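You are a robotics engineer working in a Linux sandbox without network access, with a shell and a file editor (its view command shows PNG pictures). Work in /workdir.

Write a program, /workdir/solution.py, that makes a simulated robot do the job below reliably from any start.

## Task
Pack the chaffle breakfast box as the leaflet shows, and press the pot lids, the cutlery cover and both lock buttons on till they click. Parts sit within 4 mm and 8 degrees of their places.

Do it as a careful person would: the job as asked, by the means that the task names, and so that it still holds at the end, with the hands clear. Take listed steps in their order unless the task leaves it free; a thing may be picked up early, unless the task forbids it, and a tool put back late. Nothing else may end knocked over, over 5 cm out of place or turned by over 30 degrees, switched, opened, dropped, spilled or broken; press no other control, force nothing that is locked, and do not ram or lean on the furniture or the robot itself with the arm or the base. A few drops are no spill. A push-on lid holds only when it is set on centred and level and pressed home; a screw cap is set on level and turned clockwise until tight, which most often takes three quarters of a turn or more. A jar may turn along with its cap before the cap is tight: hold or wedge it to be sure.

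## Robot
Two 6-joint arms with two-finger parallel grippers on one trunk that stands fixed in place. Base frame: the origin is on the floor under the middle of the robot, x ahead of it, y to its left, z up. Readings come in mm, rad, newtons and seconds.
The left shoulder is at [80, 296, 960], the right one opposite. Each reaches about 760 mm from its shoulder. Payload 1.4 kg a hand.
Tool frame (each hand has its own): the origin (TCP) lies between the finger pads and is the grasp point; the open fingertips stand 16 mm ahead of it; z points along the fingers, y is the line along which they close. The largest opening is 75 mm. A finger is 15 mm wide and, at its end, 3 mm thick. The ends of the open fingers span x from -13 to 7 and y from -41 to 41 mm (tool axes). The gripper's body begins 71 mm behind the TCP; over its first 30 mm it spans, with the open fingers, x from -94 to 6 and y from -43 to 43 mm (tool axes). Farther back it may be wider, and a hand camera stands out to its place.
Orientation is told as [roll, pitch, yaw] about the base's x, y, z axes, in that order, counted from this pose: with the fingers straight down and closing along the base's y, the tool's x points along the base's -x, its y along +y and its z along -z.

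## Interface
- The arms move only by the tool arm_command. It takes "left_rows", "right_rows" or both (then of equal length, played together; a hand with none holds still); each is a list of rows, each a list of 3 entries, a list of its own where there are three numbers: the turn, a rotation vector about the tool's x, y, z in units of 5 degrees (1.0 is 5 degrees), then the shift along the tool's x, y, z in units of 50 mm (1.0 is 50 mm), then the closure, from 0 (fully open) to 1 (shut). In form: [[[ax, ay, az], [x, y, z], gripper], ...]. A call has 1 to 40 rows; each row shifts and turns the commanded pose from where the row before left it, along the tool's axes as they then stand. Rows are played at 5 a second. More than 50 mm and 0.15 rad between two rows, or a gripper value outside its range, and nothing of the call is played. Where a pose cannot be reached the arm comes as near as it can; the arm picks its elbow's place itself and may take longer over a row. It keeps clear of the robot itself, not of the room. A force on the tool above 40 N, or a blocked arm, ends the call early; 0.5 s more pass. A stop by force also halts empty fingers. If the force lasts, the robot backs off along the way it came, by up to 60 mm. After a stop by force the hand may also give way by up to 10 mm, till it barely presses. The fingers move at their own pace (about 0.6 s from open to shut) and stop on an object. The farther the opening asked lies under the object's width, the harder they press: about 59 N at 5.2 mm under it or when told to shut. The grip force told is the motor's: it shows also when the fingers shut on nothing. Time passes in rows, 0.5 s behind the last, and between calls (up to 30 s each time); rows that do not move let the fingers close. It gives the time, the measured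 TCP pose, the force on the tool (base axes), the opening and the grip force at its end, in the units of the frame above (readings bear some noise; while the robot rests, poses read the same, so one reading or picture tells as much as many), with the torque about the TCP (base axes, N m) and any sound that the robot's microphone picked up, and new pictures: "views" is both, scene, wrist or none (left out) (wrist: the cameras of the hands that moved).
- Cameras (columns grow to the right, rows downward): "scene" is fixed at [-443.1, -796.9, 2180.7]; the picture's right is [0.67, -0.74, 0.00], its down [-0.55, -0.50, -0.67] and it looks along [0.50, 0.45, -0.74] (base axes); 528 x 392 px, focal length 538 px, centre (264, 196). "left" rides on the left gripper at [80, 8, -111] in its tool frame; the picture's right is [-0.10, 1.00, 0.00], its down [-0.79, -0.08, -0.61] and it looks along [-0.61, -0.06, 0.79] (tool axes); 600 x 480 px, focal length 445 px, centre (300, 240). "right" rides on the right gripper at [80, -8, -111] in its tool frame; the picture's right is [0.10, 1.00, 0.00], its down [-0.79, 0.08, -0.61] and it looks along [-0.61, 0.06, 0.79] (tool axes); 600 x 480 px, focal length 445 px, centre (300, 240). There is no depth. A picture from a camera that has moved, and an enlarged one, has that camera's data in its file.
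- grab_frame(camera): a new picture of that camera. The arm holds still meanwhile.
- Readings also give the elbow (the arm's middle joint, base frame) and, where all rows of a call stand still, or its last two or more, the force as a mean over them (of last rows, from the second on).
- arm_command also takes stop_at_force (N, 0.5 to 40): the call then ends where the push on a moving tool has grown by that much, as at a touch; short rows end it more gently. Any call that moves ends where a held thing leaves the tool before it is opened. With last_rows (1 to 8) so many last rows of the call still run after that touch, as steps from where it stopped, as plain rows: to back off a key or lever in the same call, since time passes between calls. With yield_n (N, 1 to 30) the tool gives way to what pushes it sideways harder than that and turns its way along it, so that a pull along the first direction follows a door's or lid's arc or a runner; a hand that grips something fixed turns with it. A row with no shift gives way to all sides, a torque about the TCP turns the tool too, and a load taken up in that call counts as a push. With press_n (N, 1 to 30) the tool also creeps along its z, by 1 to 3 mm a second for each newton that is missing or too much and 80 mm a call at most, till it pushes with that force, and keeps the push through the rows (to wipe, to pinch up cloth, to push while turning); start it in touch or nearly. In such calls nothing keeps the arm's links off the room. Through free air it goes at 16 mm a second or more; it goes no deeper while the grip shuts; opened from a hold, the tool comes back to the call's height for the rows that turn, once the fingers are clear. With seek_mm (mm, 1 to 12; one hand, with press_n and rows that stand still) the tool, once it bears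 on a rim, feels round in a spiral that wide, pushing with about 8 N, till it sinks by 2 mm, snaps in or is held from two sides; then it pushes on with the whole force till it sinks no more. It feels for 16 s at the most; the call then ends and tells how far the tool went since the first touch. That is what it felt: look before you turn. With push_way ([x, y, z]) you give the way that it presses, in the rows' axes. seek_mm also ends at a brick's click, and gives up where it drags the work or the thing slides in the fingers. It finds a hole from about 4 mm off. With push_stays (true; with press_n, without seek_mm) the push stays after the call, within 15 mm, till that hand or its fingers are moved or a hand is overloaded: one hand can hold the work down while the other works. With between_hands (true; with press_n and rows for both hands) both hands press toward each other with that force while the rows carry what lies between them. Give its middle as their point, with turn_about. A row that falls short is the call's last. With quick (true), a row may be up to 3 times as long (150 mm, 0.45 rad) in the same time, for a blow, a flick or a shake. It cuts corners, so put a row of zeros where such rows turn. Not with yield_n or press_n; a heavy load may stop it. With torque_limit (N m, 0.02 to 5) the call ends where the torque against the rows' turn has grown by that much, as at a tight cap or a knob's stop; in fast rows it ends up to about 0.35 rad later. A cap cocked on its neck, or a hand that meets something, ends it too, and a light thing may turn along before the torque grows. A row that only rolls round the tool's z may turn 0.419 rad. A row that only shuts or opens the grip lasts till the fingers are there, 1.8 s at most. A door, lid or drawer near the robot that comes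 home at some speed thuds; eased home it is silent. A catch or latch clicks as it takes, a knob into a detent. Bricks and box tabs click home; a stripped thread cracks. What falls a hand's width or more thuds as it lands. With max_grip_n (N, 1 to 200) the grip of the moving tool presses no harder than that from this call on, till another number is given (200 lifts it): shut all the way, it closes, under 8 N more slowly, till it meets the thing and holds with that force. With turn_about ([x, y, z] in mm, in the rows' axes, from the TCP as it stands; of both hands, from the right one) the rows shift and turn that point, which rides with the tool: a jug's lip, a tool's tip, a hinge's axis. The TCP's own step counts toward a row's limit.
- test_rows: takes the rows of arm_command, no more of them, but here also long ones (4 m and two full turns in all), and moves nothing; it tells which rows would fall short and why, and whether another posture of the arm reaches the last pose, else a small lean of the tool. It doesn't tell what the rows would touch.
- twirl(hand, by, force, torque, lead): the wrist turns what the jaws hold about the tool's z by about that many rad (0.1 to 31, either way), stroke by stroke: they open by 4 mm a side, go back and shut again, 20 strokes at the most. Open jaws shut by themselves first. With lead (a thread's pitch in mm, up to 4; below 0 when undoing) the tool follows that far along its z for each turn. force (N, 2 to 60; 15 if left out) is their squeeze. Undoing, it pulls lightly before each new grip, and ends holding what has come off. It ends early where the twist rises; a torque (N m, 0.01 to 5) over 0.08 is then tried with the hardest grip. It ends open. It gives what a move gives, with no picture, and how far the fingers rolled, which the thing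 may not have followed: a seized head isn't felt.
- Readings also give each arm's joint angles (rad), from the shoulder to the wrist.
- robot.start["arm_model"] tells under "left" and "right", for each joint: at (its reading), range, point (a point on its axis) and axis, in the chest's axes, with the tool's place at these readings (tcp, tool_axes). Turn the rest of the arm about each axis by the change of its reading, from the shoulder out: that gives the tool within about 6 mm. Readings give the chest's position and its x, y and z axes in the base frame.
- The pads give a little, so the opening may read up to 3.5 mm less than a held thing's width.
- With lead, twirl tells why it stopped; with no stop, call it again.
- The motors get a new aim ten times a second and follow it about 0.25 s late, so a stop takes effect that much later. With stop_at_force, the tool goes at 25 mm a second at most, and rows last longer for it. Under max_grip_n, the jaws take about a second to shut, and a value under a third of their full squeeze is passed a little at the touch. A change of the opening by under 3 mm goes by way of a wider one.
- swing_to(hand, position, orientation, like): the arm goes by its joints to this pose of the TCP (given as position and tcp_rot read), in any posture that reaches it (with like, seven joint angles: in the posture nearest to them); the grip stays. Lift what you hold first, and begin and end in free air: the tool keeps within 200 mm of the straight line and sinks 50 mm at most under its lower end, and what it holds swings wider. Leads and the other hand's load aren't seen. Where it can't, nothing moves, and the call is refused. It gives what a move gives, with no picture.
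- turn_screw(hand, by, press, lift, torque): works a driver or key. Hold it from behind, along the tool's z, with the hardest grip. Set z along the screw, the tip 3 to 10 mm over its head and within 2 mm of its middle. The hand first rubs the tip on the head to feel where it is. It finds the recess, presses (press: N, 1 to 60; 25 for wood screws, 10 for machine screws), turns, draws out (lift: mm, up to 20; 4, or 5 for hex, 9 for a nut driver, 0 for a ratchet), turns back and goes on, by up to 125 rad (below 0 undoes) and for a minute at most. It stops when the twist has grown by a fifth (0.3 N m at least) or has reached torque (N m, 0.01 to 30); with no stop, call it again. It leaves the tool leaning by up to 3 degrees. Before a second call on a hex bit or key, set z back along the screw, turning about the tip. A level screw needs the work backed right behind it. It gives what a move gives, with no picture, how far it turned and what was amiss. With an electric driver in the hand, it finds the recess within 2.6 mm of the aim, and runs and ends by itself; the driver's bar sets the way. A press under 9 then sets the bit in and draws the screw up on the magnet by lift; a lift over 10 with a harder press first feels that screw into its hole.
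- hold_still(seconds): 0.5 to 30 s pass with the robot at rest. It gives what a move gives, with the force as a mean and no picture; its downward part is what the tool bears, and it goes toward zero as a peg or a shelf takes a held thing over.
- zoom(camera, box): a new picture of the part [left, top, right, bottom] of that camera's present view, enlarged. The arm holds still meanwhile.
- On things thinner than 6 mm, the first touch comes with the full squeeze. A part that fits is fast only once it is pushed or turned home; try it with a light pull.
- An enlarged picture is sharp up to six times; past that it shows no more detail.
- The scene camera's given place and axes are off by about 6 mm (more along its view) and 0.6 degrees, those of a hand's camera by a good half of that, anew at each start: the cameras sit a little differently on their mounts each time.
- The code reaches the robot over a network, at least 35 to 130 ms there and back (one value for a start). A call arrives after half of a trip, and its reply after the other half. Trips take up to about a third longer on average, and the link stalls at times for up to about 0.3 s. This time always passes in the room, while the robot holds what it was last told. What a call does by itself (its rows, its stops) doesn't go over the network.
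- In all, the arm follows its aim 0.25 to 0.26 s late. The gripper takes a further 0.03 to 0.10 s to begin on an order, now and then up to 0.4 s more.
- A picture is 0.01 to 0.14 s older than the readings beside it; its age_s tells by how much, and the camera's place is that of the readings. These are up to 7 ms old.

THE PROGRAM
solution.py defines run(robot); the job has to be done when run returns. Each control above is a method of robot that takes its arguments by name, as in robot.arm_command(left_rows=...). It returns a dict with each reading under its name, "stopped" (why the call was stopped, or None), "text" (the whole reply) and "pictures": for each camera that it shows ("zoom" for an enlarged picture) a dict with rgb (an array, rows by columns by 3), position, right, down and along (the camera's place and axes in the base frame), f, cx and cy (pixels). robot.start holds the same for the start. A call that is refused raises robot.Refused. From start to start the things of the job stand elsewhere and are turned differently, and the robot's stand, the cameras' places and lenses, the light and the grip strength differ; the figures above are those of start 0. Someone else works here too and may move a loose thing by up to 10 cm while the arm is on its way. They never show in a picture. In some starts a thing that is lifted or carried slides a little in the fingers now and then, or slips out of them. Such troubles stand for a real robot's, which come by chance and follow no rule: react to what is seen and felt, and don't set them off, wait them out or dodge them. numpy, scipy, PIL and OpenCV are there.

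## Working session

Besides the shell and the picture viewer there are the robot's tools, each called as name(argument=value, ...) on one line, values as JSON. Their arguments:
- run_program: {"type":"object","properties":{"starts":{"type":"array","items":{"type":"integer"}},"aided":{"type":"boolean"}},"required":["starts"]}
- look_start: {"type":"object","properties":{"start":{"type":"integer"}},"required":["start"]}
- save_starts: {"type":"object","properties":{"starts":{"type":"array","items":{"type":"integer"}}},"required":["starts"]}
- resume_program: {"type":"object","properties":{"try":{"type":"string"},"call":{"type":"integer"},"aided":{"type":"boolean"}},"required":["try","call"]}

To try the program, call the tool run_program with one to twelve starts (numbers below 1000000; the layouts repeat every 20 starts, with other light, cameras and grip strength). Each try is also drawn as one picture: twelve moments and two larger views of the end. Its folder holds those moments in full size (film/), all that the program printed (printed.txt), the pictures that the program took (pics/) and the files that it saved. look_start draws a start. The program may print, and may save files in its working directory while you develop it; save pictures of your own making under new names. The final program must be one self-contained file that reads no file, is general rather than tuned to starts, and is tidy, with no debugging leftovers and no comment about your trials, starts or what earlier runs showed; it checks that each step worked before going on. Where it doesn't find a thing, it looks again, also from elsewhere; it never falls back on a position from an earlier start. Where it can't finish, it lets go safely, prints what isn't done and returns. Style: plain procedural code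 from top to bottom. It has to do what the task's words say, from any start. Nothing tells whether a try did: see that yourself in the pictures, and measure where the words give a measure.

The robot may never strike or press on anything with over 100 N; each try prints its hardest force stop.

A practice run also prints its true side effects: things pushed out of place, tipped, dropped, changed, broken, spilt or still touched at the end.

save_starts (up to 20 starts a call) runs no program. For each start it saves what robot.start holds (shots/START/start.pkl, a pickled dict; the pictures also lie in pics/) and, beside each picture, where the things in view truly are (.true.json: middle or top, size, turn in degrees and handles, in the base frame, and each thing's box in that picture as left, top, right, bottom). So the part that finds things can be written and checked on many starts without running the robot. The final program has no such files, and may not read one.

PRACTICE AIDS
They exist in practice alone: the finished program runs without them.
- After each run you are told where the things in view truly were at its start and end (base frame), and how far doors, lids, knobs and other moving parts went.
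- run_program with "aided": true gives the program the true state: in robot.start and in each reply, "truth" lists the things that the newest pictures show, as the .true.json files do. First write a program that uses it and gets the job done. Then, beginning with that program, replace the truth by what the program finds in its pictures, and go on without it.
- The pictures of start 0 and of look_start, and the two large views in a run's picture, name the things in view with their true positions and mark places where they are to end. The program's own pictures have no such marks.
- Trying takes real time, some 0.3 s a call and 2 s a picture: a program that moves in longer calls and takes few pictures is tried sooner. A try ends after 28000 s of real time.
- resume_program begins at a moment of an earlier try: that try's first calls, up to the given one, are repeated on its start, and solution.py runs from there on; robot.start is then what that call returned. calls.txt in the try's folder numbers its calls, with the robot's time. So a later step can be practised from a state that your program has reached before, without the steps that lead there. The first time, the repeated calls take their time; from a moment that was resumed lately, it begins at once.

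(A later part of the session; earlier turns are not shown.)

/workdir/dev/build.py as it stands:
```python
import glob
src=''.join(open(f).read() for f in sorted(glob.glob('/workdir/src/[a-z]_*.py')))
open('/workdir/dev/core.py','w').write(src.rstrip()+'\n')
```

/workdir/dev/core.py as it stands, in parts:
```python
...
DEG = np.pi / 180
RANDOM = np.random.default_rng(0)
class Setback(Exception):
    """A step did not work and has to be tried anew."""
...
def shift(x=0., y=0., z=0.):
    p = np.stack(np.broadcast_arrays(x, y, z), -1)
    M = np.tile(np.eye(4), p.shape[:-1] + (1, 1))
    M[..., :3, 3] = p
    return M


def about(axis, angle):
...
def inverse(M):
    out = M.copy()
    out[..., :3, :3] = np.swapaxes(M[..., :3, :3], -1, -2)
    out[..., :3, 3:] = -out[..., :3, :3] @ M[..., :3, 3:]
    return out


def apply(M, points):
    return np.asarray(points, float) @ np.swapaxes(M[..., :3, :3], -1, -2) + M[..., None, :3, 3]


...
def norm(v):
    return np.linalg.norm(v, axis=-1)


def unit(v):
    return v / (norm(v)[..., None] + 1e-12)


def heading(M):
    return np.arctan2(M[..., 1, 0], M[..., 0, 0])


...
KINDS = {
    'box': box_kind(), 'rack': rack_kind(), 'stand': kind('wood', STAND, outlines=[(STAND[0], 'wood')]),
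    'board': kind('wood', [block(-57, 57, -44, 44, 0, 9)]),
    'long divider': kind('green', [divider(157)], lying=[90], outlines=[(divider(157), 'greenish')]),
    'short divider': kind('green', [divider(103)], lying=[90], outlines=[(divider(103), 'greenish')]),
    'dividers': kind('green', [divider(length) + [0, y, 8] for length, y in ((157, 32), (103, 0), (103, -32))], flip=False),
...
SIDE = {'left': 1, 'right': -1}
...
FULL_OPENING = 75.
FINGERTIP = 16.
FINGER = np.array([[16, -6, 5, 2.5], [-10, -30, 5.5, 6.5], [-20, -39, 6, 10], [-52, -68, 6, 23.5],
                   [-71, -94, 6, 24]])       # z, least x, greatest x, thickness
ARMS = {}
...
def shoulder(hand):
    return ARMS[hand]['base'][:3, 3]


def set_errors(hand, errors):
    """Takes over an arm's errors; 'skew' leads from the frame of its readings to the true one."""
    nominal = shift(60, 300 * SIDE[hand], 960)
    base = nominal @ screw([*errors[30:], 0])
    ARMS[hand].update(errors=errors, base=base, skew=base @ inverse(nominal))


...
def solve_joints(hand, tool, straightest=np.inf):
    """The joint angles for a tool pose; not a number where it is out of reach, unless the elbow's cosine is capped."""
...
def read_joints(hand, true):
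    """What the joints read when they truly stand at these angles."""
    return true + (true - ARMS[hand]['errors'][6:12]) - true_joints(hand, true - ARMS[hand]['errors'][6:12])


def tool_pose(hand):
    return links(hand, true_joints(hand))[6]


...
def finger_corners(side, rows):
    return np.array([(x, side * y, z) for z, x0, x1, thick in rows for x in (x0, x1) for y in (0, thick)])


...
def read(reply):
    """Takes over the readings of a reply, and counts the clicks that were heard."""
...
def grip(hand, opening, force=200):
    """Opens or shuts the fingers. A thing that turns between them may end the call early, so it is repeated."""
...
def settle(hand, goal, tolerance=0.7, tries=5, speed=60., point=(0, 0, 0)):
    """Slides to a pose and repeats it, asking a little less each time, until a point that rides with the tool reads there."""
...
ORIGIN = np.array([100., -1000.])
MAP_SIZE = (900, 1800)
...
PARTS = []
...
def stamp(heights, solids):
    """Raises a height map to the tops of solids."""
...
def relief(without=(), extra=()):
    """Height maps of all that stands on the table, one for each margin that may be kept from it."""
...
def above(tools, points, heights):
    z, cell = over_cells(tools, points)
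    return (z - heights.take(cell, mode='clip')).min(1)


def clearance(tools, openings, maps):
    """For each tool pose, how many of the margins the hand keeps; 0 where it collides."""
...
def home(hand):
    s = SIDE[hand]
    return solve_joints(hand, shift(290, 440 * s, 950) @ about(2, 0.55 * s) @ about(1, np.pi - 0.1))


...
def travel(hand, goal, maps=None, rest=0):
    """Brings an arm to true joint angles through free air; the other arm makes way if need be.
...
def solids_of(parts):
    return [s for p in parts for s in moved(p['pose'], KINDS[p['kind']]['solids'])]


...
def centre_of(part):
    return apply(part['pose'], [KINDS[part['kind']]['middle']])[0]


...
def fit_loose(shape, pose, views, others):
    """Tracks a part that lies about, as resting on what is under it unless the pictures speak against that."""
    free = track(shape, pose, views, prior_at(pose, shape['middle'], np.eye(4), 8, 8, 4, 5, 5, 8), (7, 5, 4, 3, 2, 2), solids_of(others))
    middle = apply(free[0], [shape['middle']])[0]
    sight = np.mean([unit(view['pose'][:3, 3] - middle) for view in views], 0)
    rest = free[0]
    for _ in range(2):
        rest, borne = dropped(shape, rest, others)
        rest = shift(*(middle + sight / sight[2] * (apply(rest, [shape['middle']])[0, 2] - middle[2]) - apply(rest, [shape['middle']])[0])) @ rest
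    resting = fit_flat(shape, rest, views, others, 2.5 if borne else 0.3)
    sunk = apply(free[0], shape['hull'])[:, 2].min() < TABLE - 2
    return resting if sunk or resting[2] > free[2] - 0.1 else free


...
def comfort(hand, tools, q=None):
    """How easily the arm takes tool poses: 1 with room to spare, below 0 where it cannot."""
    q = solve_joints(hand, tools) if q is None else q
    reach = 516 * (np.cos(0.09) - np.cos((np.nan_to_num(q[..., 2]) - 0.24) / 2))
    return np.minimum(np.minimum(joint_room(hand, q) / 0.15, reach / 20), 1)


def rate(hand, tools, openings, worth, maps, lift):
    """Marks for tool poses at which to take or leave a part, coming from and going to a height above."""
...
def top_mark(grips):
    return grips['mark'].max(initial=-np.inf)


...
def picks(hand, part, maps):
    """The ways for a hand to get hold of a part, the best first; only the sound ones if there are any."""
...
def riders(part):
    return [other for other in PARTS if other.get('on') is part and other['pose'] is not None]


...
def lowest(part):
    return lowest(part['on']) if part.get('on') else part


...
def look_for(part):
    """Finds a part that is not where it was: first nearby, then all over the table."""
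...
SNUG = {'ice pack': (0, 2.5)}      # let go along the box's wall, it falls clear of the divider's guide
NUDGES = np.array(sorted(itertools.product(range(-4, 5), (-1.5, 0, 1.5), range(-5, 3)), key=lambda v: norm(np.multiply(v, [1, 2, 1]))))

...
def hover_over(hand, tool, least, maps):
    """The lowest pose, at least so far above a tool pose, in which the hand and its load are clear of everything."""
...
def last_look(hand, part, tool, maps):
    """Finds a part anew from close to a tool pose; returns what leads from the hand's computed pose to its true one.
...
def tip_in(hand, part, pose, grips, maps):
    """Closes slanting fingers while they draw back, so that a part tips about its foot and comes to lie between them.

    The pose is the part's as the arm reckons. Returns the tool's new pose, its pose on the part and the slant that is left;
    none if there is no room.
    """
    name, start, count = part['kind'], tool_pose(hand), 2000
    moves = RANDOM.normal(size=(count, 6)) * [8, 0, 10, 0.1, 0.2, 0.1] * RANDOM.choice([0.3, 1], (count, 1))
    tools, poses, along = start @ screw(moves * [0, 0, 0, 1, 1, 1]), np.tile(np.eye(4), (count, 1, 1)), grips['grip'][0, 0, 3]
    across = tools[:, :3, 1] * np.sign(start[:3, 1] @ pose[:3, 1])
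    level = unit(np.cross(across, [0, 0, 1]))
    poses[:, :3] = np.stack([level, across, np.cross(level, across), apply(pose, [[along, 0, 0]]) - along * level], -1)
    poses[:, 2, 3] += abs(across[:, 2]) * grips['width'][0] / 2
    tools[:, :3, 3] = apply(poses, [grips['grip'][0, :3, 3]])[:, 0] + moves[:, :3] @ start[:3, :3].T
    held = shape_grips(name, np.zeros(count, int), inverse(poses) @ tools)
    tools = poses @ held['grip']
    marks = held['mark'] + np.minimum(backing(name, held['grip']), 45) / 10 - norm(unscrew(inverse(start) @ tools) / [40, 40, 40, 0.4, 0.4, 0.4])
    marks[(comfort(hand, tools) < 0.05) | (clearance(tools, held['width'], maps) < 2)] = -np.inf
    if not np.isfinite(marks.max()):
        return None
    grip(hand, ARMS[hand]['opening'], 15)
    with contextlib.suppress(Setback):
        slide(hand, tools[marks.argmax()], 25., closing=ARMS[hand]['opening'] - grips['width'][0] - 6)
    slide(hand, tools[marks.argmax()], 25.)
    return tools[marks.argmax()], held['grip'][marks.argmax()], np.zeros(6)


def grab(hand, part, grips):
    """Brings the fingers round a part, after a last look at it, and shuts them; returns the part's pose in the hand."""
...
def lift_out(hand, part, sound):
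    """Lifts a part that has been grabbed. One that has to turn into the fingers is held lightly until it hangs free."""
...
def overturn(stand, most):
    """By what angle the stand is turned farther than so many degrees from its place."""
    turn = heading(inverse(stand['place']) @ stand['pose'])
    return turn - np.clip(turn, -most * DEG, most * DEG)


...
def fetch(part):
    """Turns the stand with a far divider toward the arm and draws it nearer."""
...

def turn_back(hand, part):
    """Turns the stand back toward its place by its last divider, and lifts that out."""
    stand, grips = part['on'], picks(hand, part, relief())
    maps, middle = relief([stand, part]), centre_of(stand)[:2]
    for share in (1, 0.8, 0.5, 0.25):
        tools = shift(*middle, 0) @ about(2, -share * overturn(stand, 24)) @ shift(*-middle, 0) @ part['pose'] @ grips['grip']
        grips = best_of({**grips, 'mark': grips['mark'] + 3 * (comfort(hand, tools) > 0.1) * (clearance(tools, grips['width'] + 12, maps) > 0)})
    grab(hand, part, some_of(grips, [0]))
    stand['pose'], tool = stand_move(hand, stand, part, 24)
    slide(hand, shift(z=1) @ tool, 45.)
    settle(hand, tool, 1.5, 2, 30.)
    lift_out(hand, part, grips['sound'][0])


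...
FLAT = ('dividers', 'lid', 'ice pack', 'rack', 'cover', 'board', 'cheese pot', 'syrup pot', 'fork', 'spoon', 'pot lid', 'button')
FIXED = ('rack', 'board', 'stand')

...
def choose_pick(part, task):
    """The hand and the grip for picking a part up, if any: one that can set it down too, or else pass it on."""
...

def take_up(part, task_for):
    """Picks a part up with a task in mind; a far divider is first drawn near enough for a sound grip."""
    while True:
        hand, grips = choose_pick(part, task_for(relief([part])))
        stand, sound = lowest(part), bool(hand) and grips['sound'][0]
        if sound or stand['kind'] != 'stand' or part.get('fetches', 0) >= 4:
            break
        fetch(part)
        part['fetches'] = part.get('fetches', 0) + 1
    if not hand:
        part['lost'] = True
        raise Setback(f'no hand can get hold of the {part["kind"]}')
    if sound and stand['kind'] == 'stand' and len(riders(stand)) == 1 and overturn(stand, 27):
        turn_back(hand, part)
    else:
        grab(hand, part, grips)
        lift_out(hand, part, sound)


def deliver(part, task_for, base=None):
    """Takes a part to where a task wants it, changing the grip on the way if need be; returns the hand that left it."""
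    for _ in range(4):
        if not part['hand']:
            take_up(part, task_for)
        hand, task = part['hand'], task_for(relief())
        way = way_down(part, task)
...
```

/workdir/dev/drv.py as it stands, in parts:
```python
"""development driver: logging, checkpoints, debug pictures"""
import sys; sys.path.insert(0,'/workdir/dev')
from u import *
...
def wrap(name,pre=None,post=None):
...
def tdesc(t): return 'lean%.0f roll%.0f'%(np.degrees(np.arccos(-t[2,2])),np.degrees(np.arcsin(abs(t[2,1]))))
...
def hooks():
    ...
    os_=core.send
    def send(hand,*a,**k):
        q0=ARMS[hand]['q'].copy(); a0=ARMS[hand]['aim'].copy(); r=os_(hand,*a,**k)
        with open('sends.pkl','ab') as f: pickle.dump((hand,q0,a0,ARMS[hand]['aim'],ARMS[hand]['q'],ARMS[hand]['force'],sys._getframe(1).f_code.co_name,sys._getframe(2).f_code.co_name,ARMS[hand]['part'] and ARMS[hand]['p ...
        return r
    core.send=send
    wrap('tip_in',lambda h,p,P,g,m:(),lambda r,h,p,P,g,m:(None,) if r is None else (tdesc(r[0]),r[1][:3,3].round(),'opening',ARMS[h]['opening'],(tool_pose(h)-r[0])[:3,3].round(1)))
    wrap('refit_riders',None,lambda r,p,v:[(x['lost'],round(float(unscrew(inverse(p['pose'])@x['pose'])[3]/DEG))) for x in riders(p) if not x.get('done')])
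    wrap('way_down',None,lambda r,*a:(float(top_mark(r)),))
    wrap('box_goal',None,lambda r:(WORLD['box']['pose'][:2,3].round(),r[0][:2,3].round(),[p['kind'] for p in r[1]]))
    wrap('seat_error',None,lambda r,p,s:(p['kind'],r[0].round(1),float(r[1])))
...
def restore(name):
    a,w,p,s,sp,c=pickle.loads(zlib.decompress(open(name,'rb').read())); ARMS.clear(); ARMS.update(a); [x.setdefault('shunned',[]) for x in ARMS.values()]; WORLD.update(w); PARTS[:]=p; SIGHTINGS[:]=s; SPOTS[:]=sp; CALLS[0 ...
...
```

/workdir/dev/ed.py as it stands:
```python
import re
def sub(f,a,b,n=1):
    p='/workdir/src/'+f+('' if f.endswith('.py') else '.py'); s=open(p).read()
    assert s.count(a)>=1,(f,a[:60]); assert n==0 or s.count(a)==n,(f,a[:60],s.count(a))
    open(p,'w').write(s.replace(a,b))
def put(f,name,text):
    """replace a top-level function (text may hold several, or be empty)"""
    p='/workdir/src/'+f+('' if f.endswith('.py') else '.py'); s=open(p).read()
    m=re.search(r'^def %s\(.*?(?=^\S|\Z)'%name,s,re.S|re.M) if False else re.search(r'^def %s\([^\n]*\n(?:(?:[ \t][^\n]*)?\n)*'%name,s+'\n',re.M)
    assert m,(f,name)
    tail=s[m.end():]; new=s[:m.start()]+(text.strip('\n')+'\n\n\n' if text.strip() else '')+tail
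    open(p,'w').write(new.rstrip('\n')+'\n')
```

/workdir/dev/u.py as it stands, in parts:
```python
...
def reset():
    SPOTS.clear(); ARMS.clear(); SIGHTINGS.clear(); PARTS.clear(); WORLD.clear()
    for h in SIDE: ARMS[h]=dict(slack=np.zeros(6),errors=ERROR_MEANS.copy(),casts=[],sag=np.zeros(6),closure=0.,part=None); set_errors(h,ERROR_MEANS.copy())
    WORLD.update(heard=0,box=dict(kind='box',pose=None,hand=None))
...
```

run_program(starts=[46,39,41,37,48,43,32])

```text
start 46: the program ran to its end; ended at 177 s after 99 calls; force stops 0; side effects: none; picture: runs/027_start46/film.png
truly, at the start (base frame, mm): breakfast box middle [578.0, 1.0, 778.0], turned -85.0 degrees; long divider middle [670.0, 250.0, 775.0], turned -84.0 degrees; short divider middle [638.0, 247.0, 775.0], turned -84.0 degrees; short divider middle [607.0, 243.0, 775.0], turned -84.0 degrees; ice pack middle [601.0, 481.0, 766.0], turned -43.0 degrees; chaffle half middle [357.0, 311.0, 763.0], turned 7.0 degrees; chaffle half middle [392.0, 153.0, 763.0], turned 178.0 degrees; chaffle half middle [778.0, 141.0, 763.0], turned 77.0 degrees; chaffle half middle [523.0, 460.0, 763.0], turned 105.0 degrees; sausage link middle [695.0, 397.0, 750.0], turned -13.0 degrees; sausage link middle [529.0, 351.0, 750.0], turned -52.0 degrees; syrup pot middle [423.0, 74.0, 759.0], turned 50.0 degrees; cream cheese pot middle [352.0, 4.0, 759.0], turned -95.0 degrees; breakfast box lid middle [598.0, -300.0, 748.0], turned -90.0 degrees; travel fork middle [313.0, -379.0, 744.0], turned -85.0 degrees; travel spoon middle [379.0, -323.0, 744.0], turned -99.0 degrees
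truly, at the end (base frame, mm): breakfast box middle [578.0, 1.0, 778.0], turned -85.0 degrees; long divider middle [670.0, 250.0, 775.0], turned -84.0 degrees; short divider middle [638.0, 247.0, 775.0], turned -84.0 degrees; short divider middle [607.0, 243.0, 775.0], turned -84.0 degrees; ice pack middle [601.0, 481.0, 766.0], turned -43.0 degrees; chaffle half middle [357.0, 311.0, 763.0], turned 7.0 degrees; chaffle half middle [392.0, 153.0, 763.0], turned 178.0 degrees; chaffle half middle [778.0, 141.0, 763.0], turned 77.0 degrees; chaffle half middle [523.0, 460.0, 763.0], turned 105.0 degrees; sausage link middle [695.0, 397.0, 750.0], turned -13.0 degrees; sausage link middle [529.0, 351.0, 750.0], turned -52.0 degrees; syrup pot middle [423.0, 74.0, 759.0], turned 50.0 degrees; cream cheese pot middle [352.0, 4.0, 759.0], turned -95.0 degrees; breakfast box lid middle [598.0, -300.0, 748.0], turned -90.0 degrees; travel fork middle [313.0, -379.0, 744.0], turned -85.0 degrees; travel spoon middle [379.0, -323.0, 744.0], turned -99.0 degrees
[('chaffle', 737, 'no hand can get hold of the chaffle')]

start 39: the program ran to its end; ended at 248 s after 140 calls; force stops 0; side effects: none; picture: runs/027_start39/film.png
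truly, at the start (base frame, mm): breakfast box middle [552.0, -79.0, 778.0], turned -96.0 degrees; long divider middle [755.0, 113.0, 775.0], turned -77.0 degrees; short divider middle [724.0, 106.0, 775.0], turned -77.0 degrees; short divider middle [693.0, 99.0, 775.0], turned -77.0 degrees; ice pack middle [704.0, 275.0, 766.0], turned -130.0 degrees; chaffle half middle [356.0, 198.0, 769.0], turned 42.0 degrees; chaffle half middle [552.0, 195.0, 763.0], turned 108.0 degrees; chaffle half middle [789.0, 364.0, 763.0], turned 115.0 degrees; sausage link middle [364.0, 335.0, 756.0], turned -44.0 degrees; sausage link middle [440.0, 234.0, 759.0], turned 86.0 degrees; syrup pot middle [375.0, -122.0, 759.0], turned 110.0 degrees; cream cheese pot middle [378.0, -15.0, 759.0], turned 81.0 degrees; breakfast box lid middle [590.0, -386.0, 748.0], turned -89.0 degrees; travel fork middle [393.0, -435.0, 744.0], turned -90.0 degrees; travel spoon middle [348.0, -453.0, 744.0], turned -95.0 degrees; pot lid middle [387.0, -281.0, 745.0], turned -140.0 degrees
truly, at the end (base frame, mm): breakfast box middle [552.0, -79.0, 778.0], turned -96.0 degrees; long divider middle [755.0, 113.0, 775.0], turned -77.0 degrees; short divider middle [724.0, 106.0, 775.0], turned -77.0 degrees; short divider middle [693.0, 99.0, 775.0], turned -77.0 degrees; ice pack middle [702.0, 274.0, 766.0], turned -130.0 degrees; chaffle half middle [438.0, 410.0, 763.0], turned -7.0 degrees; chaffle half middle [552.0, 195.0, 763.0], turned 108.0 degrees; chaffle half middle [805.0, 365.0, 763.0], turned 131.0 degrees; sausage link middle [364.0, 335.0, 756.0], turned -44.0 degrees; sausage link middle [440.0, 234.0, 759.0], turned 86.0 degrees; breakfast box lid middle [590.0, -386.0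, 748.0], turned -89.0 degrees; travel fork middle [393.0, -435.0, 744.0], turned -90.0 degrees; travel spoon middle [348.0, -453.0, 744.0], turned -95.0 degrees; pot lid middle [387.0, -281.0, 745.0], turned -140.0 degrees; cutlery cover middle [460.0, -430.0, 746.0], turned -90.0 degrees; sausage board middle [418.0, 277.0, 744.0], turned -93.0 degrees
[('chaffle', 747, 'the left arm stopped: stopped in row 1 (left hand): the held thing left the tool; the commanded pose is now the measured one')]

start 41: the program ran to its end; ended at 195 s after 115 calls; force stops 0; side effects: none; picture: runs/027_start41/film.png
truly, at the start (base frame, mm): breakfast box middle [579.0, 3.0, 778.0], turned -91.0 degrees; long divider middle [660.0, 260.0, 775.0], turned -90.0 degrees; short divider middle [628.0, 260.0, 775.0], turned -90.0 degrees; short divider middle [596.0, 260.0, 775.0], turned -90.0 degrees; ice pack middle [743.0, 340.0, 766.0], turned -177.0 degrees; chaffle half middle [758.0, 228.0, 763.0], turned 85.0 degrees; chaffle half middle [547.0, 210.0, 763.0], turned 82.0 degrees; chaffle half middle [472.0, 480.0, 768.0], turned 29.0 degrees; chaffle half middle [328.0, 200.0, 763.0], turned -65.0 degrees; sausage link middle [332.0, 74.0, 750.0], turned -87.0 degrees; sausage link middle [604.0, 529.0, 750.0], turned -179.0 degrees; syrup pot middle [387.0, 94.0, 759.0], turned -135.0 degrees; cream cheese pot middle [340.0, -95.0, 759.0], turned -95.0 degrees; breakfast box lid middle [591.0, -303.0, 748.0], turned -89.0 degrees; travel fork middle [384.0, -380.0, 744.0], turned -89.0 degrees; travel spoon middle [339.0, -430.0, 744.0], turned 87.0 degrees
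truly, at the end (base frame, mm): breakfast box middle [579.0, 3.0, 778.0], turned -91.0 degrees; long divider middle [660.0, 260.0, 775.0], turned -90.0 degrees; short divider middle [628.0, 260.0, 775.0], turned -90.0 degrees; short divider middle [596.0, 260.0, 775.0], turned -90.0 degrees; ice pack middle [527.0, 387.0, 766.0], turned 138.0 degrees; chaffle half middle [376.0, -38.0, 763.0], turned -59.0 degrees; chaffle half middle [547.0, 210.0, 763.0], turned 82.0 degrees; chaffle half middle [472.0, 480.0, 768.0], turned 29.0 degrees; chaffle half middle [328.0, 200.0, 763.0], turned -65.0 degrees; sausage link middle [332.0, 74.0, 750.0], turned -87.0 degrees; sausage link middle [604.0, 529.0, 750.0], turned -179.0 degrees; syrup pot middle [387.0, 94.0, 759.0], turned -135.0 degrees; cream cheese pot middle [340.0, -95.0, 759.0], turned -95.0 degrees; breakfast box lid middle [591.0, -303.0, 748.0], turned -89.0 degrees; travel fork middle [384.0, -380.0, 744.0], turned -89.0 degrees; travel spoon middle [339.0, -430.0, 744.0], turned 87.0 degrees
[('ice pack', 691, 'ok', 0), ('chaffle', 709, 'ok', 0)]

start 37: the program ran to its end; ended at 182 s after 103 calls; force stops 0; side effects: none; picture: runs/027_start37/film.png
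truly, at the start (base frame, mm): breakfast box middle [532.0, -162.0, 778.0], turned 89.0 degrees; long divider middle [614.0, 127.0, 775.0], turned -88.0 degrees; short divider middle [582.0, 126.0, 775.0], turned -88.0 degrees; short divider middle [550.0, 125.0, 775.0], turned -88.0 degrees; ice pack middle [514.0, 249.0, 766.0], turned -177.0 degrees; chaffle half middle [497.0, 118.0, 763.0], turned 104.0 degrees; chaffle half middle [630.0, 296.0, 763.0], turned -129.0 degrees; chaffle half middle [785.0, 160.0, 763.0], turned -132.0 degrees; chaffle half middle [651.0, 6.0, 763.0], turned -169.0 degrees; sausage link middle [518.0, 335.0, 750.0], turned -117.0 degrees; sausage link middle [417.0, 357.0, 750.0], turned -127.0 degrees; syrup pot middle [280.0, 231.0, 759.0], turned -40.0 degrees; cream cheese pot middle [390.0, -7.0, 759.0], turned -96.0 degrees; breakfast box lid middle [548.0, -450.0, 748.0], turned -90.0 degrees; travel fork middle [344.0, -500.0, 744.0], turned -81.0 degrees; travel spoon middle [275.0, -473.0, 744.0], turned 83.0 degrees
truly, at the end (base frame, mm): breakfast box middle [532.0, -162.0, 778.0], turned 89.0 degrees; long divider middle [614.0, 127.0, 775.0], turned -88.0 degrees; short divider middle [582.0, 126.0, 775.0], turned -88.0 degrees; short divider middle [550.0, 125.0, 775.0], turned -88.0 degrees; ice pack middle [514.0, 249.0, 766.0], turned -177.0 degrees; chaffle half middle [497.0, 118.0, 763.0], turned 104.0 degrees; chaffle half middle [630.0, 296.0, 763.0], turned -129.0 degrees; chaffle half middle [362.0, -112.0, 763.0], turned -156.0 degrees; chaffle half middle [651.0, 6.0, 763.0], turned -169.0 degrees; sausage link middle [417.0, 357.0, 750.0], turned -127.0 degrees; syrup pot middle [280.0, 231.0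, 759.0], turned -40.0 degrees; cream cheese pot middle [390.0, -7.0, 759.0], turned -96.0 degrees; breakfast box lid middle [548.0, -450.0, 748.0], turned -90.0 degrees; travel fork middle [344.0, -500.0, 744.0], turned -81.0 degrees; travel spoon middle [275.0, -473.0, 744.0], turned 83.0 degrees; pot lid middle [274.0, -93.0, 745.0], turned 131.0 degrees
[('chaffle', 729, 'ok', 0)]

start 48: the program ran to its end; ended at 213 s after 127 calls; force stops 0; side effects: none; picture: runs/027_start48/film.png
truly, at the start (base frame, mm): breakfast box middle [553.0, 3.0, 778.0], turned -87.0 degrees; long divider middle [653.0, 276.0, 775.0], turned -84.0 degrees; short divider middle [621.0, 273.0, 775.0], turned -84.0 degrees; short divider middle [589.0, 269.0, 775.0], turned -84.0 degrees; ice pack middle [775.0, 155.0, 766.0], turned 62.0 degrees; chaffle half middle [485.0, 393.0, 772.0], turned 136.0 degrees; chaffle half middle [465.0, 252.0, 770.0], turned -101.0 degrees; chaffle half middle [775.0, 309.0, 763.0], turned 61.0 degrees; chaffle half middle [332.0, 158.0, 763.0], turned 86.0 degrees; sausage link middle [349.0, 470.0, 750.0], turned 88.0 degrees; sausage link middle [359.0, 337.0, 750.0], turned 90.0 degrees; syrup pot middle [414.0, -23.0, 759.0], turned 101.0 degrees; cream cheese pot middle [335.0, -33.0, 759.0], turned 56.0 degrees; breakfast box lid middle [598.0, -300.0, 748.0], turned -90.0 degrees; travel fork middle [322.0, -370.0, 744.0], turned -86.0 degrees; travel spoon middle [386.0, -310.0, 744.0], turned -84.0 degrees
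truly, at the end (base frame, mm): breakfast box middle [553.0, 3.0, 778.0], turned -87.0 degrees; long divider middle [653.0, 276.0, 775.0], turned -84.0 degrees; short divider middle [621.0, 273.0, 775.0], turned -84.0 degrees; short divider middle [589.0, 269.0, 775.0], turned -84.0 degrees; ice pack middle [553.0, 453.0, 766.0], turned 81.0 degrees; chaffle half middle [485.0, 393.0, 772.0], turned 136.0 degrees; chaffle half middle [465.0, 252.0, 770.0], turned -101.0 degrees; chaffle half middle [365.0, -125.0, 763.0], turned -63.0 degrees; chaffle half middle [332.0, 158.0, 763.0], turned 86.0 degrees; cream cheese pot middle [335.0, -33.0, 759.0], turned 56.0 degrees; breakfast box lid middle [598.0, -300.0, 748.0], turned -90.0 degrees; travel fork middle [322.0, -370.0, 744.0], turned -86.0 degrees; travel spoon middle [386.0, -310.0, 744.0], turned -84.0 degrees; pot lid middle [349.0, 46.0, 745.0], turned 21.0 degrees; cutlery cover middle [460.0, -330.0, 746.0], turned -87.0 degrees; lock button middle [421.0, -87.0, 747.0], turned -47.0 degrees
[('ice pack', 724, 'ok', 0), ('chaffle', 710, 'ok', 0)]

start 43: the program ran to its end; ended at 216 s after 145 calls; force stops 0; side effects: none; picture: runs/027_start43/film.png
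truly, at the start (base frame, mm): breakfast box middle [556.0, -47.0, 778.0], turned -89.0 degrees; long divider middle [636.0, 182.0, 775.0], turned -103.0 degrees; short divider middle [605.0, 190.0, 775.0], turned -103.0 degrees; short divider middle [574.0, 197.0, 775.0], turned -103.0 degrees; ice pack middle [790.0, 367.0, 766.0], turned 100.0 degrees; chaffle half middle [499.0, 343.0, 763.0], turned 91.0 degrees; chaffle half middle [364.0, 101.0, 763.0], turned 10.0 degrees; chaffle half middle [403.0, 443.0, 763.0], turned -21.0 degrees; chaffle half middle [361.0, 357.0, 769.0], turned 173.0 degrees; sausage link middle [343.0, 296.0, 750.0], turned -7.0 degrees; sausage link middle [545.0, 420.0, 750.0], turned 101.0 degrees; syrup pot middle [362.0, -127.0, 759.0], turned 49.0 degrees; cream cheese pot middle [370.0, 42.0, 759.0], turned 81.0 degrees; breakfast box lid middle [598.0, -350.0, 748.0], turned -90.0 degrees; travel fork middle [398.0, -430.0, 744.0], turned -94.0 degrees; travel spoon middle [331.0, -376.0, 744.0], turned -92.0 degrees
truly, at the end (base frame, mm): breakfast box middle [556.0, -47.0, 778.0], turned -89.0 degrees; long divider middle [636.0, 182.0, 775.0], turned -103.0 degrees; short divider middle [605.0, 190.0, 775.0], turned -103.0 degrees; short divider middle [574.0, 197.0, 775.0], turned -103.0 degrees; ice pack middle [584.0, 314.0, 766.0], turned -157.0 degrees; chaffle half middle [499.0, 343.0, 763.0], turned 91.0 degrees; chaffle half middle [403.0, 443.0, 763.0], turned -21.0 degrees; chaffle half middle [361.0, 357.0, 769.0], turned 173.0 degrees; sausage link middle [343.0, 296.0, 750.0], turned -7.0 degrees; sausage link middle [545.0, 420.0, 750.0], turned 101.0 degrees; syrup pot middle [362.0, -127.0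, 759.0], turned 49.0 degrees; breakfast box lid middle [598.0, -350.0, 748.0], turned -90.0 degrees; travel fork middle [398.0, -430.0, 744.0], turned -94.0 degrees; travel spoon middle [331.0, -376.0, 744.0], turned -92.0 degrees; pot lid middle [388.0, -51.0, 745.0], turned -171.0 degrees; pot lid middle [365.0, -217.0, 745.0], turned 98.0 degrees
[('ice pack', 739, 'ok', 0)]

start 32: the program ran to its end; ended at 196 s after 109 calls; force stops 0; side effects: none; picture: runs/027_start32/film.png
truly, at the start (base frame, mm): breakfast box middle [557.0, 116.0, 778.0], turned -87.0 degrees; long divider middle [662.0, 366.0, 775.0], turned -92.0 degrees; short divider middle [630.0, 367.0, 775.0], turned -92.0 degrees; short divider middle [598.0, 368.0, 775.0], turned -92.0 degrees; ice pack middle [801.0, 348.0, 766.0], turned -72.0 degrees; chaffle half middle [356.0, 458.0, 763.0], turned -109.0 degrees; chaffle half middle [328.0, 347.0, 763.0], turned 100.0 degrees; chaffle half middle [427.0, 187.0, 763.0], turned 82.0 degrees; chaffle half middle [550.0, 588.0, 763.0], turned 60.0 degrees; sausage link middle [430.0, 463.0, 759.0], turned -78.0 degrees; sausage link middle [522.0, 473.0, 750.0], turned -141.0 degrees; syrup pot middle [361.0, 220.0, 759.0], turned 162.0 degrees; cream cheese pot middle [399.0, 49.0, 759.0], turned -102.0 degrees; breakfast box lid middle [597.0, -177.0, 748.0], turned -91.0 degrees; travel fork middle [391.0, -279.0, 744.0], turned -90.0 degrees; travel spoon middle [348.0, -251.0, 744.0], turned -85.0 degrees
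truly, at the end (base frame, mm): breakfast box middle [557.0, 116.0, 778.0], turned -87.0 degrees; long divider middle [662.0, 366.0, 775.0], turned -92.0 degrees; short divider middle [630.0, 367.0, 775.0], turned -92.0 degrees; short divider middle [598.0, 368.0, 775.0], turned -92.0 degrees; ice pack middle [816.0, 318.0, 766.0], turned -66.0 degrees; chaffle half middle [356.0, 458.0, 763.0], turned -109.0 degrees; chaffle half middle [328.0, 347.0, 763.0], turned 100.0 degrees; chaffle half middle [427.0, 187.0, 763.0], turned 82.0 degrees; chaffle half middle [550.0, 588.0, 763.0], turned 60.0 degrees; sausage link middle [430.0, 463.0, 759.0], turned -78.0 degrees; sausage link middle [522.0, 473.0, 750.0], turned -141.0 degrees; syrup pot middle [361.0, 220.0, 759.0], turned 162.0 degrees; breakfast box lid middle [597.0, -177.0, 748.0], turned -91.0 degrees; travel fork middle [391.0, -279.0, 744.0], turned -90.0 degrees; travel spoon middle [348.0, -251.0, 744.0], turned -85.0 degrees; pot lid middle [426.0, -121.0, 745.0], turned 174.0 degrees
[('ice pack', 749, 'the ice pack is not where it was')]
```

```bash
cd /workdir; for s in 46 39 32 48; do echo == $s; sed -n '/FAR/,$p' runs/027_start$s/log.txt | cut -c1-210 | sed 's/  */ /g' | head -34; done
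```

```text
== 46
 132.0 c75 p34 ##### FAR chaffle 736.91
 132.0 c75 p34 recover !!! no hand can get hold of the chaffle [75.1, 75.1]
 132.0 c75 p34 look_for chaffle
 151.0 c85 p39 look_for -> [774. 143. 763.] [-0. -0. 1.]
 151.0 c85 p39 recover !!! no hand can get hold of the chaffle [75.1, 75.1]
 151.0 c85 p39 look_for chaffle
 169.1 c95 p44 look_for -> [775. 144. 763.] [-0. 0. 1.]
 169.1 c95 p44 GIVING UP no hand can get hold of the chaffle
== 39
 142.3 c77 p35 ##### FAR chaffle 746.51
 142.3 c77 p35 grab left chaffle [802. 369. 763.] mark -1.29 which 0 span 32 UNSOUND lean57 roll51 at [-1. 0. 35.] slant [-51. 0. 15.]
 152.6 c80 p36 observe chaffle s1.00 d[-0.9 -0.4 -1.1 -0.7 0.2 -0.5] warp [ 0. -0.2 -0.2 -0. -0. 0. ] 
 162.3 c89 p36 lower -> [34.2 22.8 11.4 0. ] left 6.30 F [-6. -1. 3.] xy [3.4 0.6]
 173.4 c96 p39 recover !!! the fingers met something beside the chaffle [55.0, 75.1]
 173.4 c96 p39 grab left chaffle [802. 368. 762.] mark -3.35 which 0 span 29 UNSOUND lean55 roll47 at [13. 0. 33.] slant [-47. -0. 17.]
 180.9 c99 p40 observe chaffle s0.99 d[-0.7 -0.7 -0.4 -0.2 0.1 -0.2] warp [-0. -0.1 -0.1 -0. -0. 0. ] 
 190.8 c108 p40 lower -> [33.6 22.4 11.2 0. ] left 8.73 F [ 8. 1. -2.] xy [ 2.4 -0.1]
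 214.2 c117 p44 recover !!! the fingers met something beside the chaffle [51.8, 75.1]
 214.2 c117 p44 grab left chaffle [803. 368. 762.] mark -2.96 which 0 span 30 UNSOUND lean65 roll44 at [ 7. 0. 36.] slant [-45. -0. 24.]
 221.3 c120 p45 observe chaffle s0.97 d[-0.1 -0.7 0.3 0.1 -0.7 1.3] warp [ 0.1 -0.1 -0. -0. -0. -0. ] 
 225.7 c124 p45 settle -> [-1.4 0. -5.1]
 230.0 c128 p45 lower -> [25.3 12.6 0. ] left 2.26 F [-7. -1. 3.] xy [ 0.3 -0.7]
 233.3 c131 p45 settle -> [ 0.7 -0.7 2.2]
 233.3 c131 p45 tip_in
 236.6 c134 p45 TEXT stopped in row 1 (left hand): the held thing left the tool; the commanded pose is now the measured one
 238.2 c135 p45 GIVING UP the left arm stopped: stopped in row 1 (left hand): the held thing left the tool; the commanded pose is now the measured one
== 32
 140.5 c79 p36 ##### FAR ice pack 748.54
 140.5 c79 p36 recover !!! no hand can get hold of the ice pack [74.9, 75.1]
 140.5 c79 p36 look_for ice pack
 159.5 c89 p41 look_for -> [815. 350. 766.] [0. 0.01 1. ]
 159.5 c89 p41 grab left ice pack [815. 350. 766.] mark -4.33 which 0 span 42 UNSOUND lean67 roll46 at [-33. 0. 37.] slant [ 52. -0. -40.]
 166.7 c92 p42 observe ice pack s0.82 d[-2.1 3. -0.5 0.1 0.1 -0.2] warp [-0.1 -0.9 -0.8 -0. 0. -0. ] 
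 173.9 c98 p42 lower -> [39.1 26.1 13. 0. ] left 2.22 F [ 8. 1. -3.] xy [0.1 0.2]
 174.7 c99 p42 tip_in
 174.7 c99 p42 tip_in -> None
 180.7 c101 p42 recover !!! the fingers did not shut on the ice pack [65.0, 75.1]
 182.3 c102 p42 grab left ice pack [801. 353. 766.] mark 0.45 which 0 span 42 UNSOUND lean63 roll33 at [11. 0. 41.] slant [ 34. -0. -22.]
 187.3 c105 p43 observe ice pack s0.03 d[0. 0. 0. 0. 0. 0.] warp [ 0. 0. 0. -0. -0. 0.] 
 187.3 c105 p43 GIVING UP the ice pack is not where it was
== 48
 131.9 c73 p33 ##### FAR ice pack 723.78
 131.9 c73 p33 grab left ice pack [780. 150. 767.] mark 1.01 which 0 span 47 UNSOUND lean51 roll44 at [ 3. 0. 41.] slant [-45. 0. -18.]
 139.1 c76 p34 observe ice pack s0.91 d[ 0.2 0.1 -0.3 -0.1 0. -0.1] warp [ 0.2 0.5 -0.4 0. -0. 0. ] 
 144.2 c81 p34 lower -> [37.5 25. 12.5 0. ] left 1.22 F [-2. 0. 1.] xy [-0.4 -0.1]
 145.2 c82 p34 tip_in
 149.3 c85 p34 tip_in -> lean48 roll42 [ 3. 0. 37.] opening 29.30 [ 9.4 -2.5 21.2]
 150.3 c86 p34 grab -> opening 26.70
 153.9 c90 p35 in_hand True slid [ 2. -0.9 10.8 0.3 -1.5 -0.8]
 153.9 c90 p35 way_down -> 2.55
 153.9 c90 p35 set_down left ice pack [565. 450. 740.] drop 0.00 lean28 roll0
 160.2 c92 p36 in_hand True slid [ 0.6 -0. 13.6 0.7 -3.3 0. ]
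 160.2 c92 p36 observe ice pack s0.99 d[ 0. 0.2 -0.1 0.2 0. -0. ] warp [-0. -0. 0. 0. 0. 0.] 
 163.4 c95 p36 settle -> [-0.1 -0.9 -2.9]
 164.2 c96 p36 lower -> [-3.5] left -0.97 F [-2. 1. 0.] xy [-0.2 0.3]
 167.2 c99 p36 ##### FAR chaffle 709.51
 167.2 c99 p36 grab left chaffle [781. 305. 763.] mark 1.53 which 0 span 30 UNSOUND lean60 roll44 at [-8. 0. 33.] slant [-44. 0. 3.]
 179.9 c103 p37 observe chaffle s0.89 d[-0.4 -0.4 -0.6 -0.1 0.1 -0.4] warp [-0.1 -0.1 -0.1 -0. -0. 0. ] 
 184.1 c107 p37 settle -> [-0.8 1.3 1. ]
 188.0 c111 p37 lower -> [32.2 21.5 10.7 0. ] left 3.22 F [ 3. -0. 1.] xy [0.8 0.4]
 188.9 c112 p37 tip_in
 193.6 c115 p37 tip_in -> lean57 roll42 [13. 0. 20.] opening 17.40 [ 0.7 -2.6 2.6]
 194.7 c116 p37 grab -> opening 12.90
 198.8 c120 p38 in_hand True slid [-6.1 0. 12.1 -0.3 -0.5 -0. ]
 198.8 c120 p38 way_down -> 2.70
 198.8 c120 p38 set_down left chaffle [ 370. -130. 740.] drop 0.00 lean42 roll0
 207.3 c122 p39 observe chaffle s0.92 d[ 0.1 -0. 0. 0.1 -0.1 -0. ] warp [ 0. 0. 0. 0. 0. -0.] 
 209.1 c123 p39 settle -> [-1.2 0.2 -2.5]
 209.9 c124 p39 lower -> [-3.5] left -0.03 F [-3. 4. 2.] xy [ 0.9 -3.1]
```

```bash
cd /workdir; cat > /tmp/p4.py <<'E'
import sys; sys.path.insert(0,'/workdir/dev')
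from ed import *
sub('j_handling','''def turn_back(hand, part):''','''def draw_near(part):
    """Draws a part that is too far for a grip toward the arm, with the shut fingertips on top of it.

    One that stands tips over toward the robot; one that lies is led by an end, so that it swings into line.
    """
    shape, middle, count, maps = KINDS[part['kind']], centre_of(part), 20000, relief([part])
    hand = min(SIDE, key=lambda h: norm(middle - shoulder(h)))
    heights, stands = np.zeros(MAP_SIZE, np.float32), part['pose'][2, 2] > 0.9
    stamp(heights, solids_of([part]))
    spots = np.argwhere(cv2.erode(heights, np.ones((5, 5) if stands else (17, 17))) > heights.max() - 3) + ORIGIN
    if not len(spots):
        raise Setback(f'there is no place to press on the {part["kind"]}')
    spots, away = spots[RANDOM.integers(len(spots), size=count)], (middle - shoulder(hand))[:2]
    yaw, lean, roll, course = RANDOM.uniform([-0.4, 0.3, -2.1, -1], [0.4, 1.3, 2.1, 1], (count, 4)).T
    tools = about(2, np.arctan2(away[1], away[0]) + yaw) @ about(1, -lean) @ about(2, roll) @ about(1, np.pi)
    tips = apply(tools, finger_corners(1, FINGER[:1]))
    tools[:, :3, 3] = np.c_[spots, np.full(count, heights.max())] - np.c_[tips[..., :2].mean(1), tips[..., 2].min(1)]
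    ways = about(2, course)[:, :2, :2] @ -unit(away)
    lever = (spots - middle[:2]) @ part['pose'][:2, 0] * np.sign(ways @ part['pose'][:2, 0] + 1e-6)
    worth = 2 * np.cos(course) + (3 * abs(ways @ part['pose'][:2, 1]) - norm(spots - middle[:2]) / 8 if stands else lever / 8)
    ways = ways * (55 if stands else 90)
    marks = rate(hand, shift(z=6) @ tools, 0., worth, relief(), 25)
    some = np.flatnonzero(np.isfinite(marks))
    for share in (0, 0.35, 0.7, 1):
        moves = shift(*ways[some].T * share, 0)
        marks[some] -= 3 * (above(shift(z=4) @ moves @ part['pose'], shape['cloud'], maps[2]) < 0)
        ends = shift(z=-8) @ moves @ tools[some]
        marks[some[(comfort(hand, ends) < 0) | (clearance(shift(z=6) @ ends, np.zeros(len(some)), maps) == 0)]] = -np.inf
    if not np.isfinite(marks.max()):
        raise Setback(f'no hand can get at the {part["kind"]}')
    tool, way, maps = tools[marks.argmax()], ways[marks.argmax()], relief()
    grip(hand, 0)
    on_part = inverse(part['pose']) @ tool
    tool = inverse(last_look(hand, part, tool, maps)) @ part['pose'] @ on_part
    travel(hand, solve_joints(hand, hover_over(hand, tool, 25, maps)), maps)
    settle(hand, shift(z=10) @ tool, 1.5, 3, point=(0, 0, FINGERTIP))
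    part['lost'] = True
    slide(hand, shift(*way * 0.05, -PRESSING) @ tool, 30.)
    slide(hand, shift(*way, -PRESSING) @ tool, 35.)
    slide(hand, shift(*way, 30) @ tool)
    look_for(part)
    part['lost'] = False


def turn_back(hand, part):''')
sub('j_handling',"NUDGES =","PRESSING = 18.                     # so far below a touch, the stretched arm presses with a few newtons\nNUDGES =")
put('k_job','take_up','''
def take_up(part, task_for):
    """Picks a part up with a task in mind; a far one is first drawn near enough for a good grip."""
    while True:
        hand, grips = choose_pick(part, task_for(relief([part])))
        stand, sound = lowest(part), bool(hand) and grips['sound'][0]
        far = min(norm((centre_of(part) - shoulder(h))[:2]) for h in SIDE) > 560
        if sound or part.get('fetches', 0) >= 4:
            break
        if stand['kind'] == 'stand':
            fetch(part)
        elif far and stand is part and (not hand or top_mark(grips) < LEAST[0]):
            draw_near(part)
        else:
            break
        part['fetches'] = part.get('fetches', 0) + 1
    if not hand:
        part['lost'] = True
        raise Setback(f'no hand can get hold of the {part["kind"]}')
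    if sound and stand['kind'] == 'stand' and len(riders(stand)) == 1 and overturn(stand, 27):
        turn_back(hand, part)
    else:
        grab(hand, part, grips)
        lift_out(hand, part, sound)
''')
sub('k_job',"FIXED = (","LEAST = [0.5]\nFIXED = (")
sub('j_handling','''    with contextlib.suppress(Setback):
        slide(hand, tools[marks.argmax()], 25., closing=ARMS[hand]['opening'] - grips['width'][0] - 6)
    slide(hand, tools[marks.argmax()], 25.)
''','''    for _ in range(2):
        with contextlib.suppress(Setback):
            slide(hand, tools[marks.argmax()], 25., closing=max((1 - ARMS[hand]['closure']) * FULL_OPENING - grips['width'][0] - 6, 0))
''')
p='/workdir/dev/drv.py'; s=open(p).read()
s=s.replace("    wrap('way_down'","    wrap('draw_near',lambda p:(p['kind'],centre_of(p).round(),p['pose'][2,:3].round(1),round(float(heading(p['pose'])/DEG))),lambda r,p:(centre_of(p).round(),p['pose'][2,:3].round(1),round(float(heading(p['pose'])/DEG))))\n    wrap('slide',None,lambda r,h,g,*a,**k:(tdesc(g),(tool_pose(h)-g)[:3,3].round(1),ARMS[h]['force'].round()) if sys._getframe(2).f_code.co_name in('draw_near','tip_in') else None)\n    wrap('way_down'",1)
open(p,'w').write(s)
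E
python3 /tmp/p4.py; python3 dev/build.py; cat > /tmp/k7.py <<'E'
import sys; sys.path.insert(0,'/workdir/dev')
from dry import *
import glob,drv
for s in sys.argv[1].split(','):
    reset(); drv.restore(sorted(glob.glob('/workdir/ck/%s_*.ck'%s))[0]); W['t']=0
    for h,a in ARMS.items(): set_errors(h,a['errors']); a.update(q=read_joints(h,home(h)),sag=np.zeros(6),opening=75.); a['aim']=a['q'].copy()
    core.look_for=lambda p:None
    osl=core.slide
    def slide(h,g,*a,**k):
        if sys._getframe(1).f_code.co_name=='draw_near': print('   ',drv.tdesc(g),apply(g,[[0,0,16]])[0].round(),'comfort %.2f'%comfort(h,g))
        return osl(h,g,*a,**k)
    core.slide=slide
    for p in list(PARTS):
        d=min(norm((centre_of(p)-shoulder(h))[:2]) for h in SIDE)
        if p['kind'] in('chaffle','ice pack') and d>700:
            for k in range(2):
                print(s,p['kind'],centre_of(p).round()); t=time.time()
                try: core.draw_near(p)
                except Setback as e: print(e)
                sg=np.sign(p['pose'][:2,1]@(centre_of(p)-shoulder('left'))[:2]); w=KINDS[p['kind']]['size'][1]/2
                if k==0: p['pose']=p['pose']@shift(0,-sg*w,0)@about(0,sg*np.pi/2)@shift(0,sg*w,0)
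                print('  %.1f s'%(time.time()-t),'pick',top_mark(picks('left',p,relief())))
    core.slide=osl
E
python3 /tmp/k7.py 46,39,32,48
```

```text
46 chaffle [775. 144. 763.]
    lean58 roll47 [768. 134. 772.] comfort 0.55
    lean58 roll47 [716. 138. 772.] comfort 1.00
    lean58 roll47 [716. 138. 820.] comfort 1.00
  0.5 s pick -inf
46 chaffle [746. 151. 746.]
no hand can get at the chaffle
  0.2 s pick -inf
39 chaffle [802. 369. 763.]
    lean65 roll65 [798. 368. 771.] comfort 1.00
    lean65 roll65 [747. 359. 771.] comfort 1.00
    lean65 roll65 [747. 359. 819.] comfort 1.00
  0.5 s pick -inf
39 chaffle [775. 356. 746.]
    lean48 roll47 [764. 383. 737.] comfort 0.82
    lean48 roll47 [679. 386. 737.] comfort 1.00
    lean48 roll47 [679. 386. 785.] comfort 1.00
  0.5 s pick -inf
32 ice pack [813. 351. 767.]
    lean60 roll52 [811. 332. 779.] comfort 0.18
    lean60 roll52 [784. 287. 779.] comfort 1.00
    lean60 roll52 [784. 287. 827.] comfort 1.00
  0.4 s pick -inf
32 ice pack [776. 339. 752.]
no hand can get at the ice pack
  0.3 s pick -inf
48 ice pack [780. 150. 767.]
    lean53 roll51 [773. 152. 776.] comfort 1.00
    lean53 roll51 [724. 170. 776.] comfort 1.00
    lean53 roll51 [724. 170. 824.] comfort 1.00
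  0.5 s pick -inf
48 ice pack [746. 169. 752.]
    lean41 roll29 [714. 147. 749.] comfort 1.00
    lean41 roll29 [636. 182. 749.] comfort 1.00
    lean41 roll29 [636. 182. 797.] comfort 1.00
  0.5 s pick -inf
48 chaffle [781. 305. 763.]
    lean49 roll49 [781. 306. 770.] comfort 1.00
    lean49 roll49 [734. 329. 770.] comfort 1.00
    lean49 roll49 [734. 329. 818.] comfort 1.00
  0.5 s pick -inf
48 chaffle [755. 320. 746.]
    lean48 roll45 [777. 344. 738.] comfort 0.19
    lean48 roll45 [713. 401. 738.] comfort 1.00
    lean48 roll45 [713. 401. 786.] comfort 1.00
  0.5 s pick -inf
```

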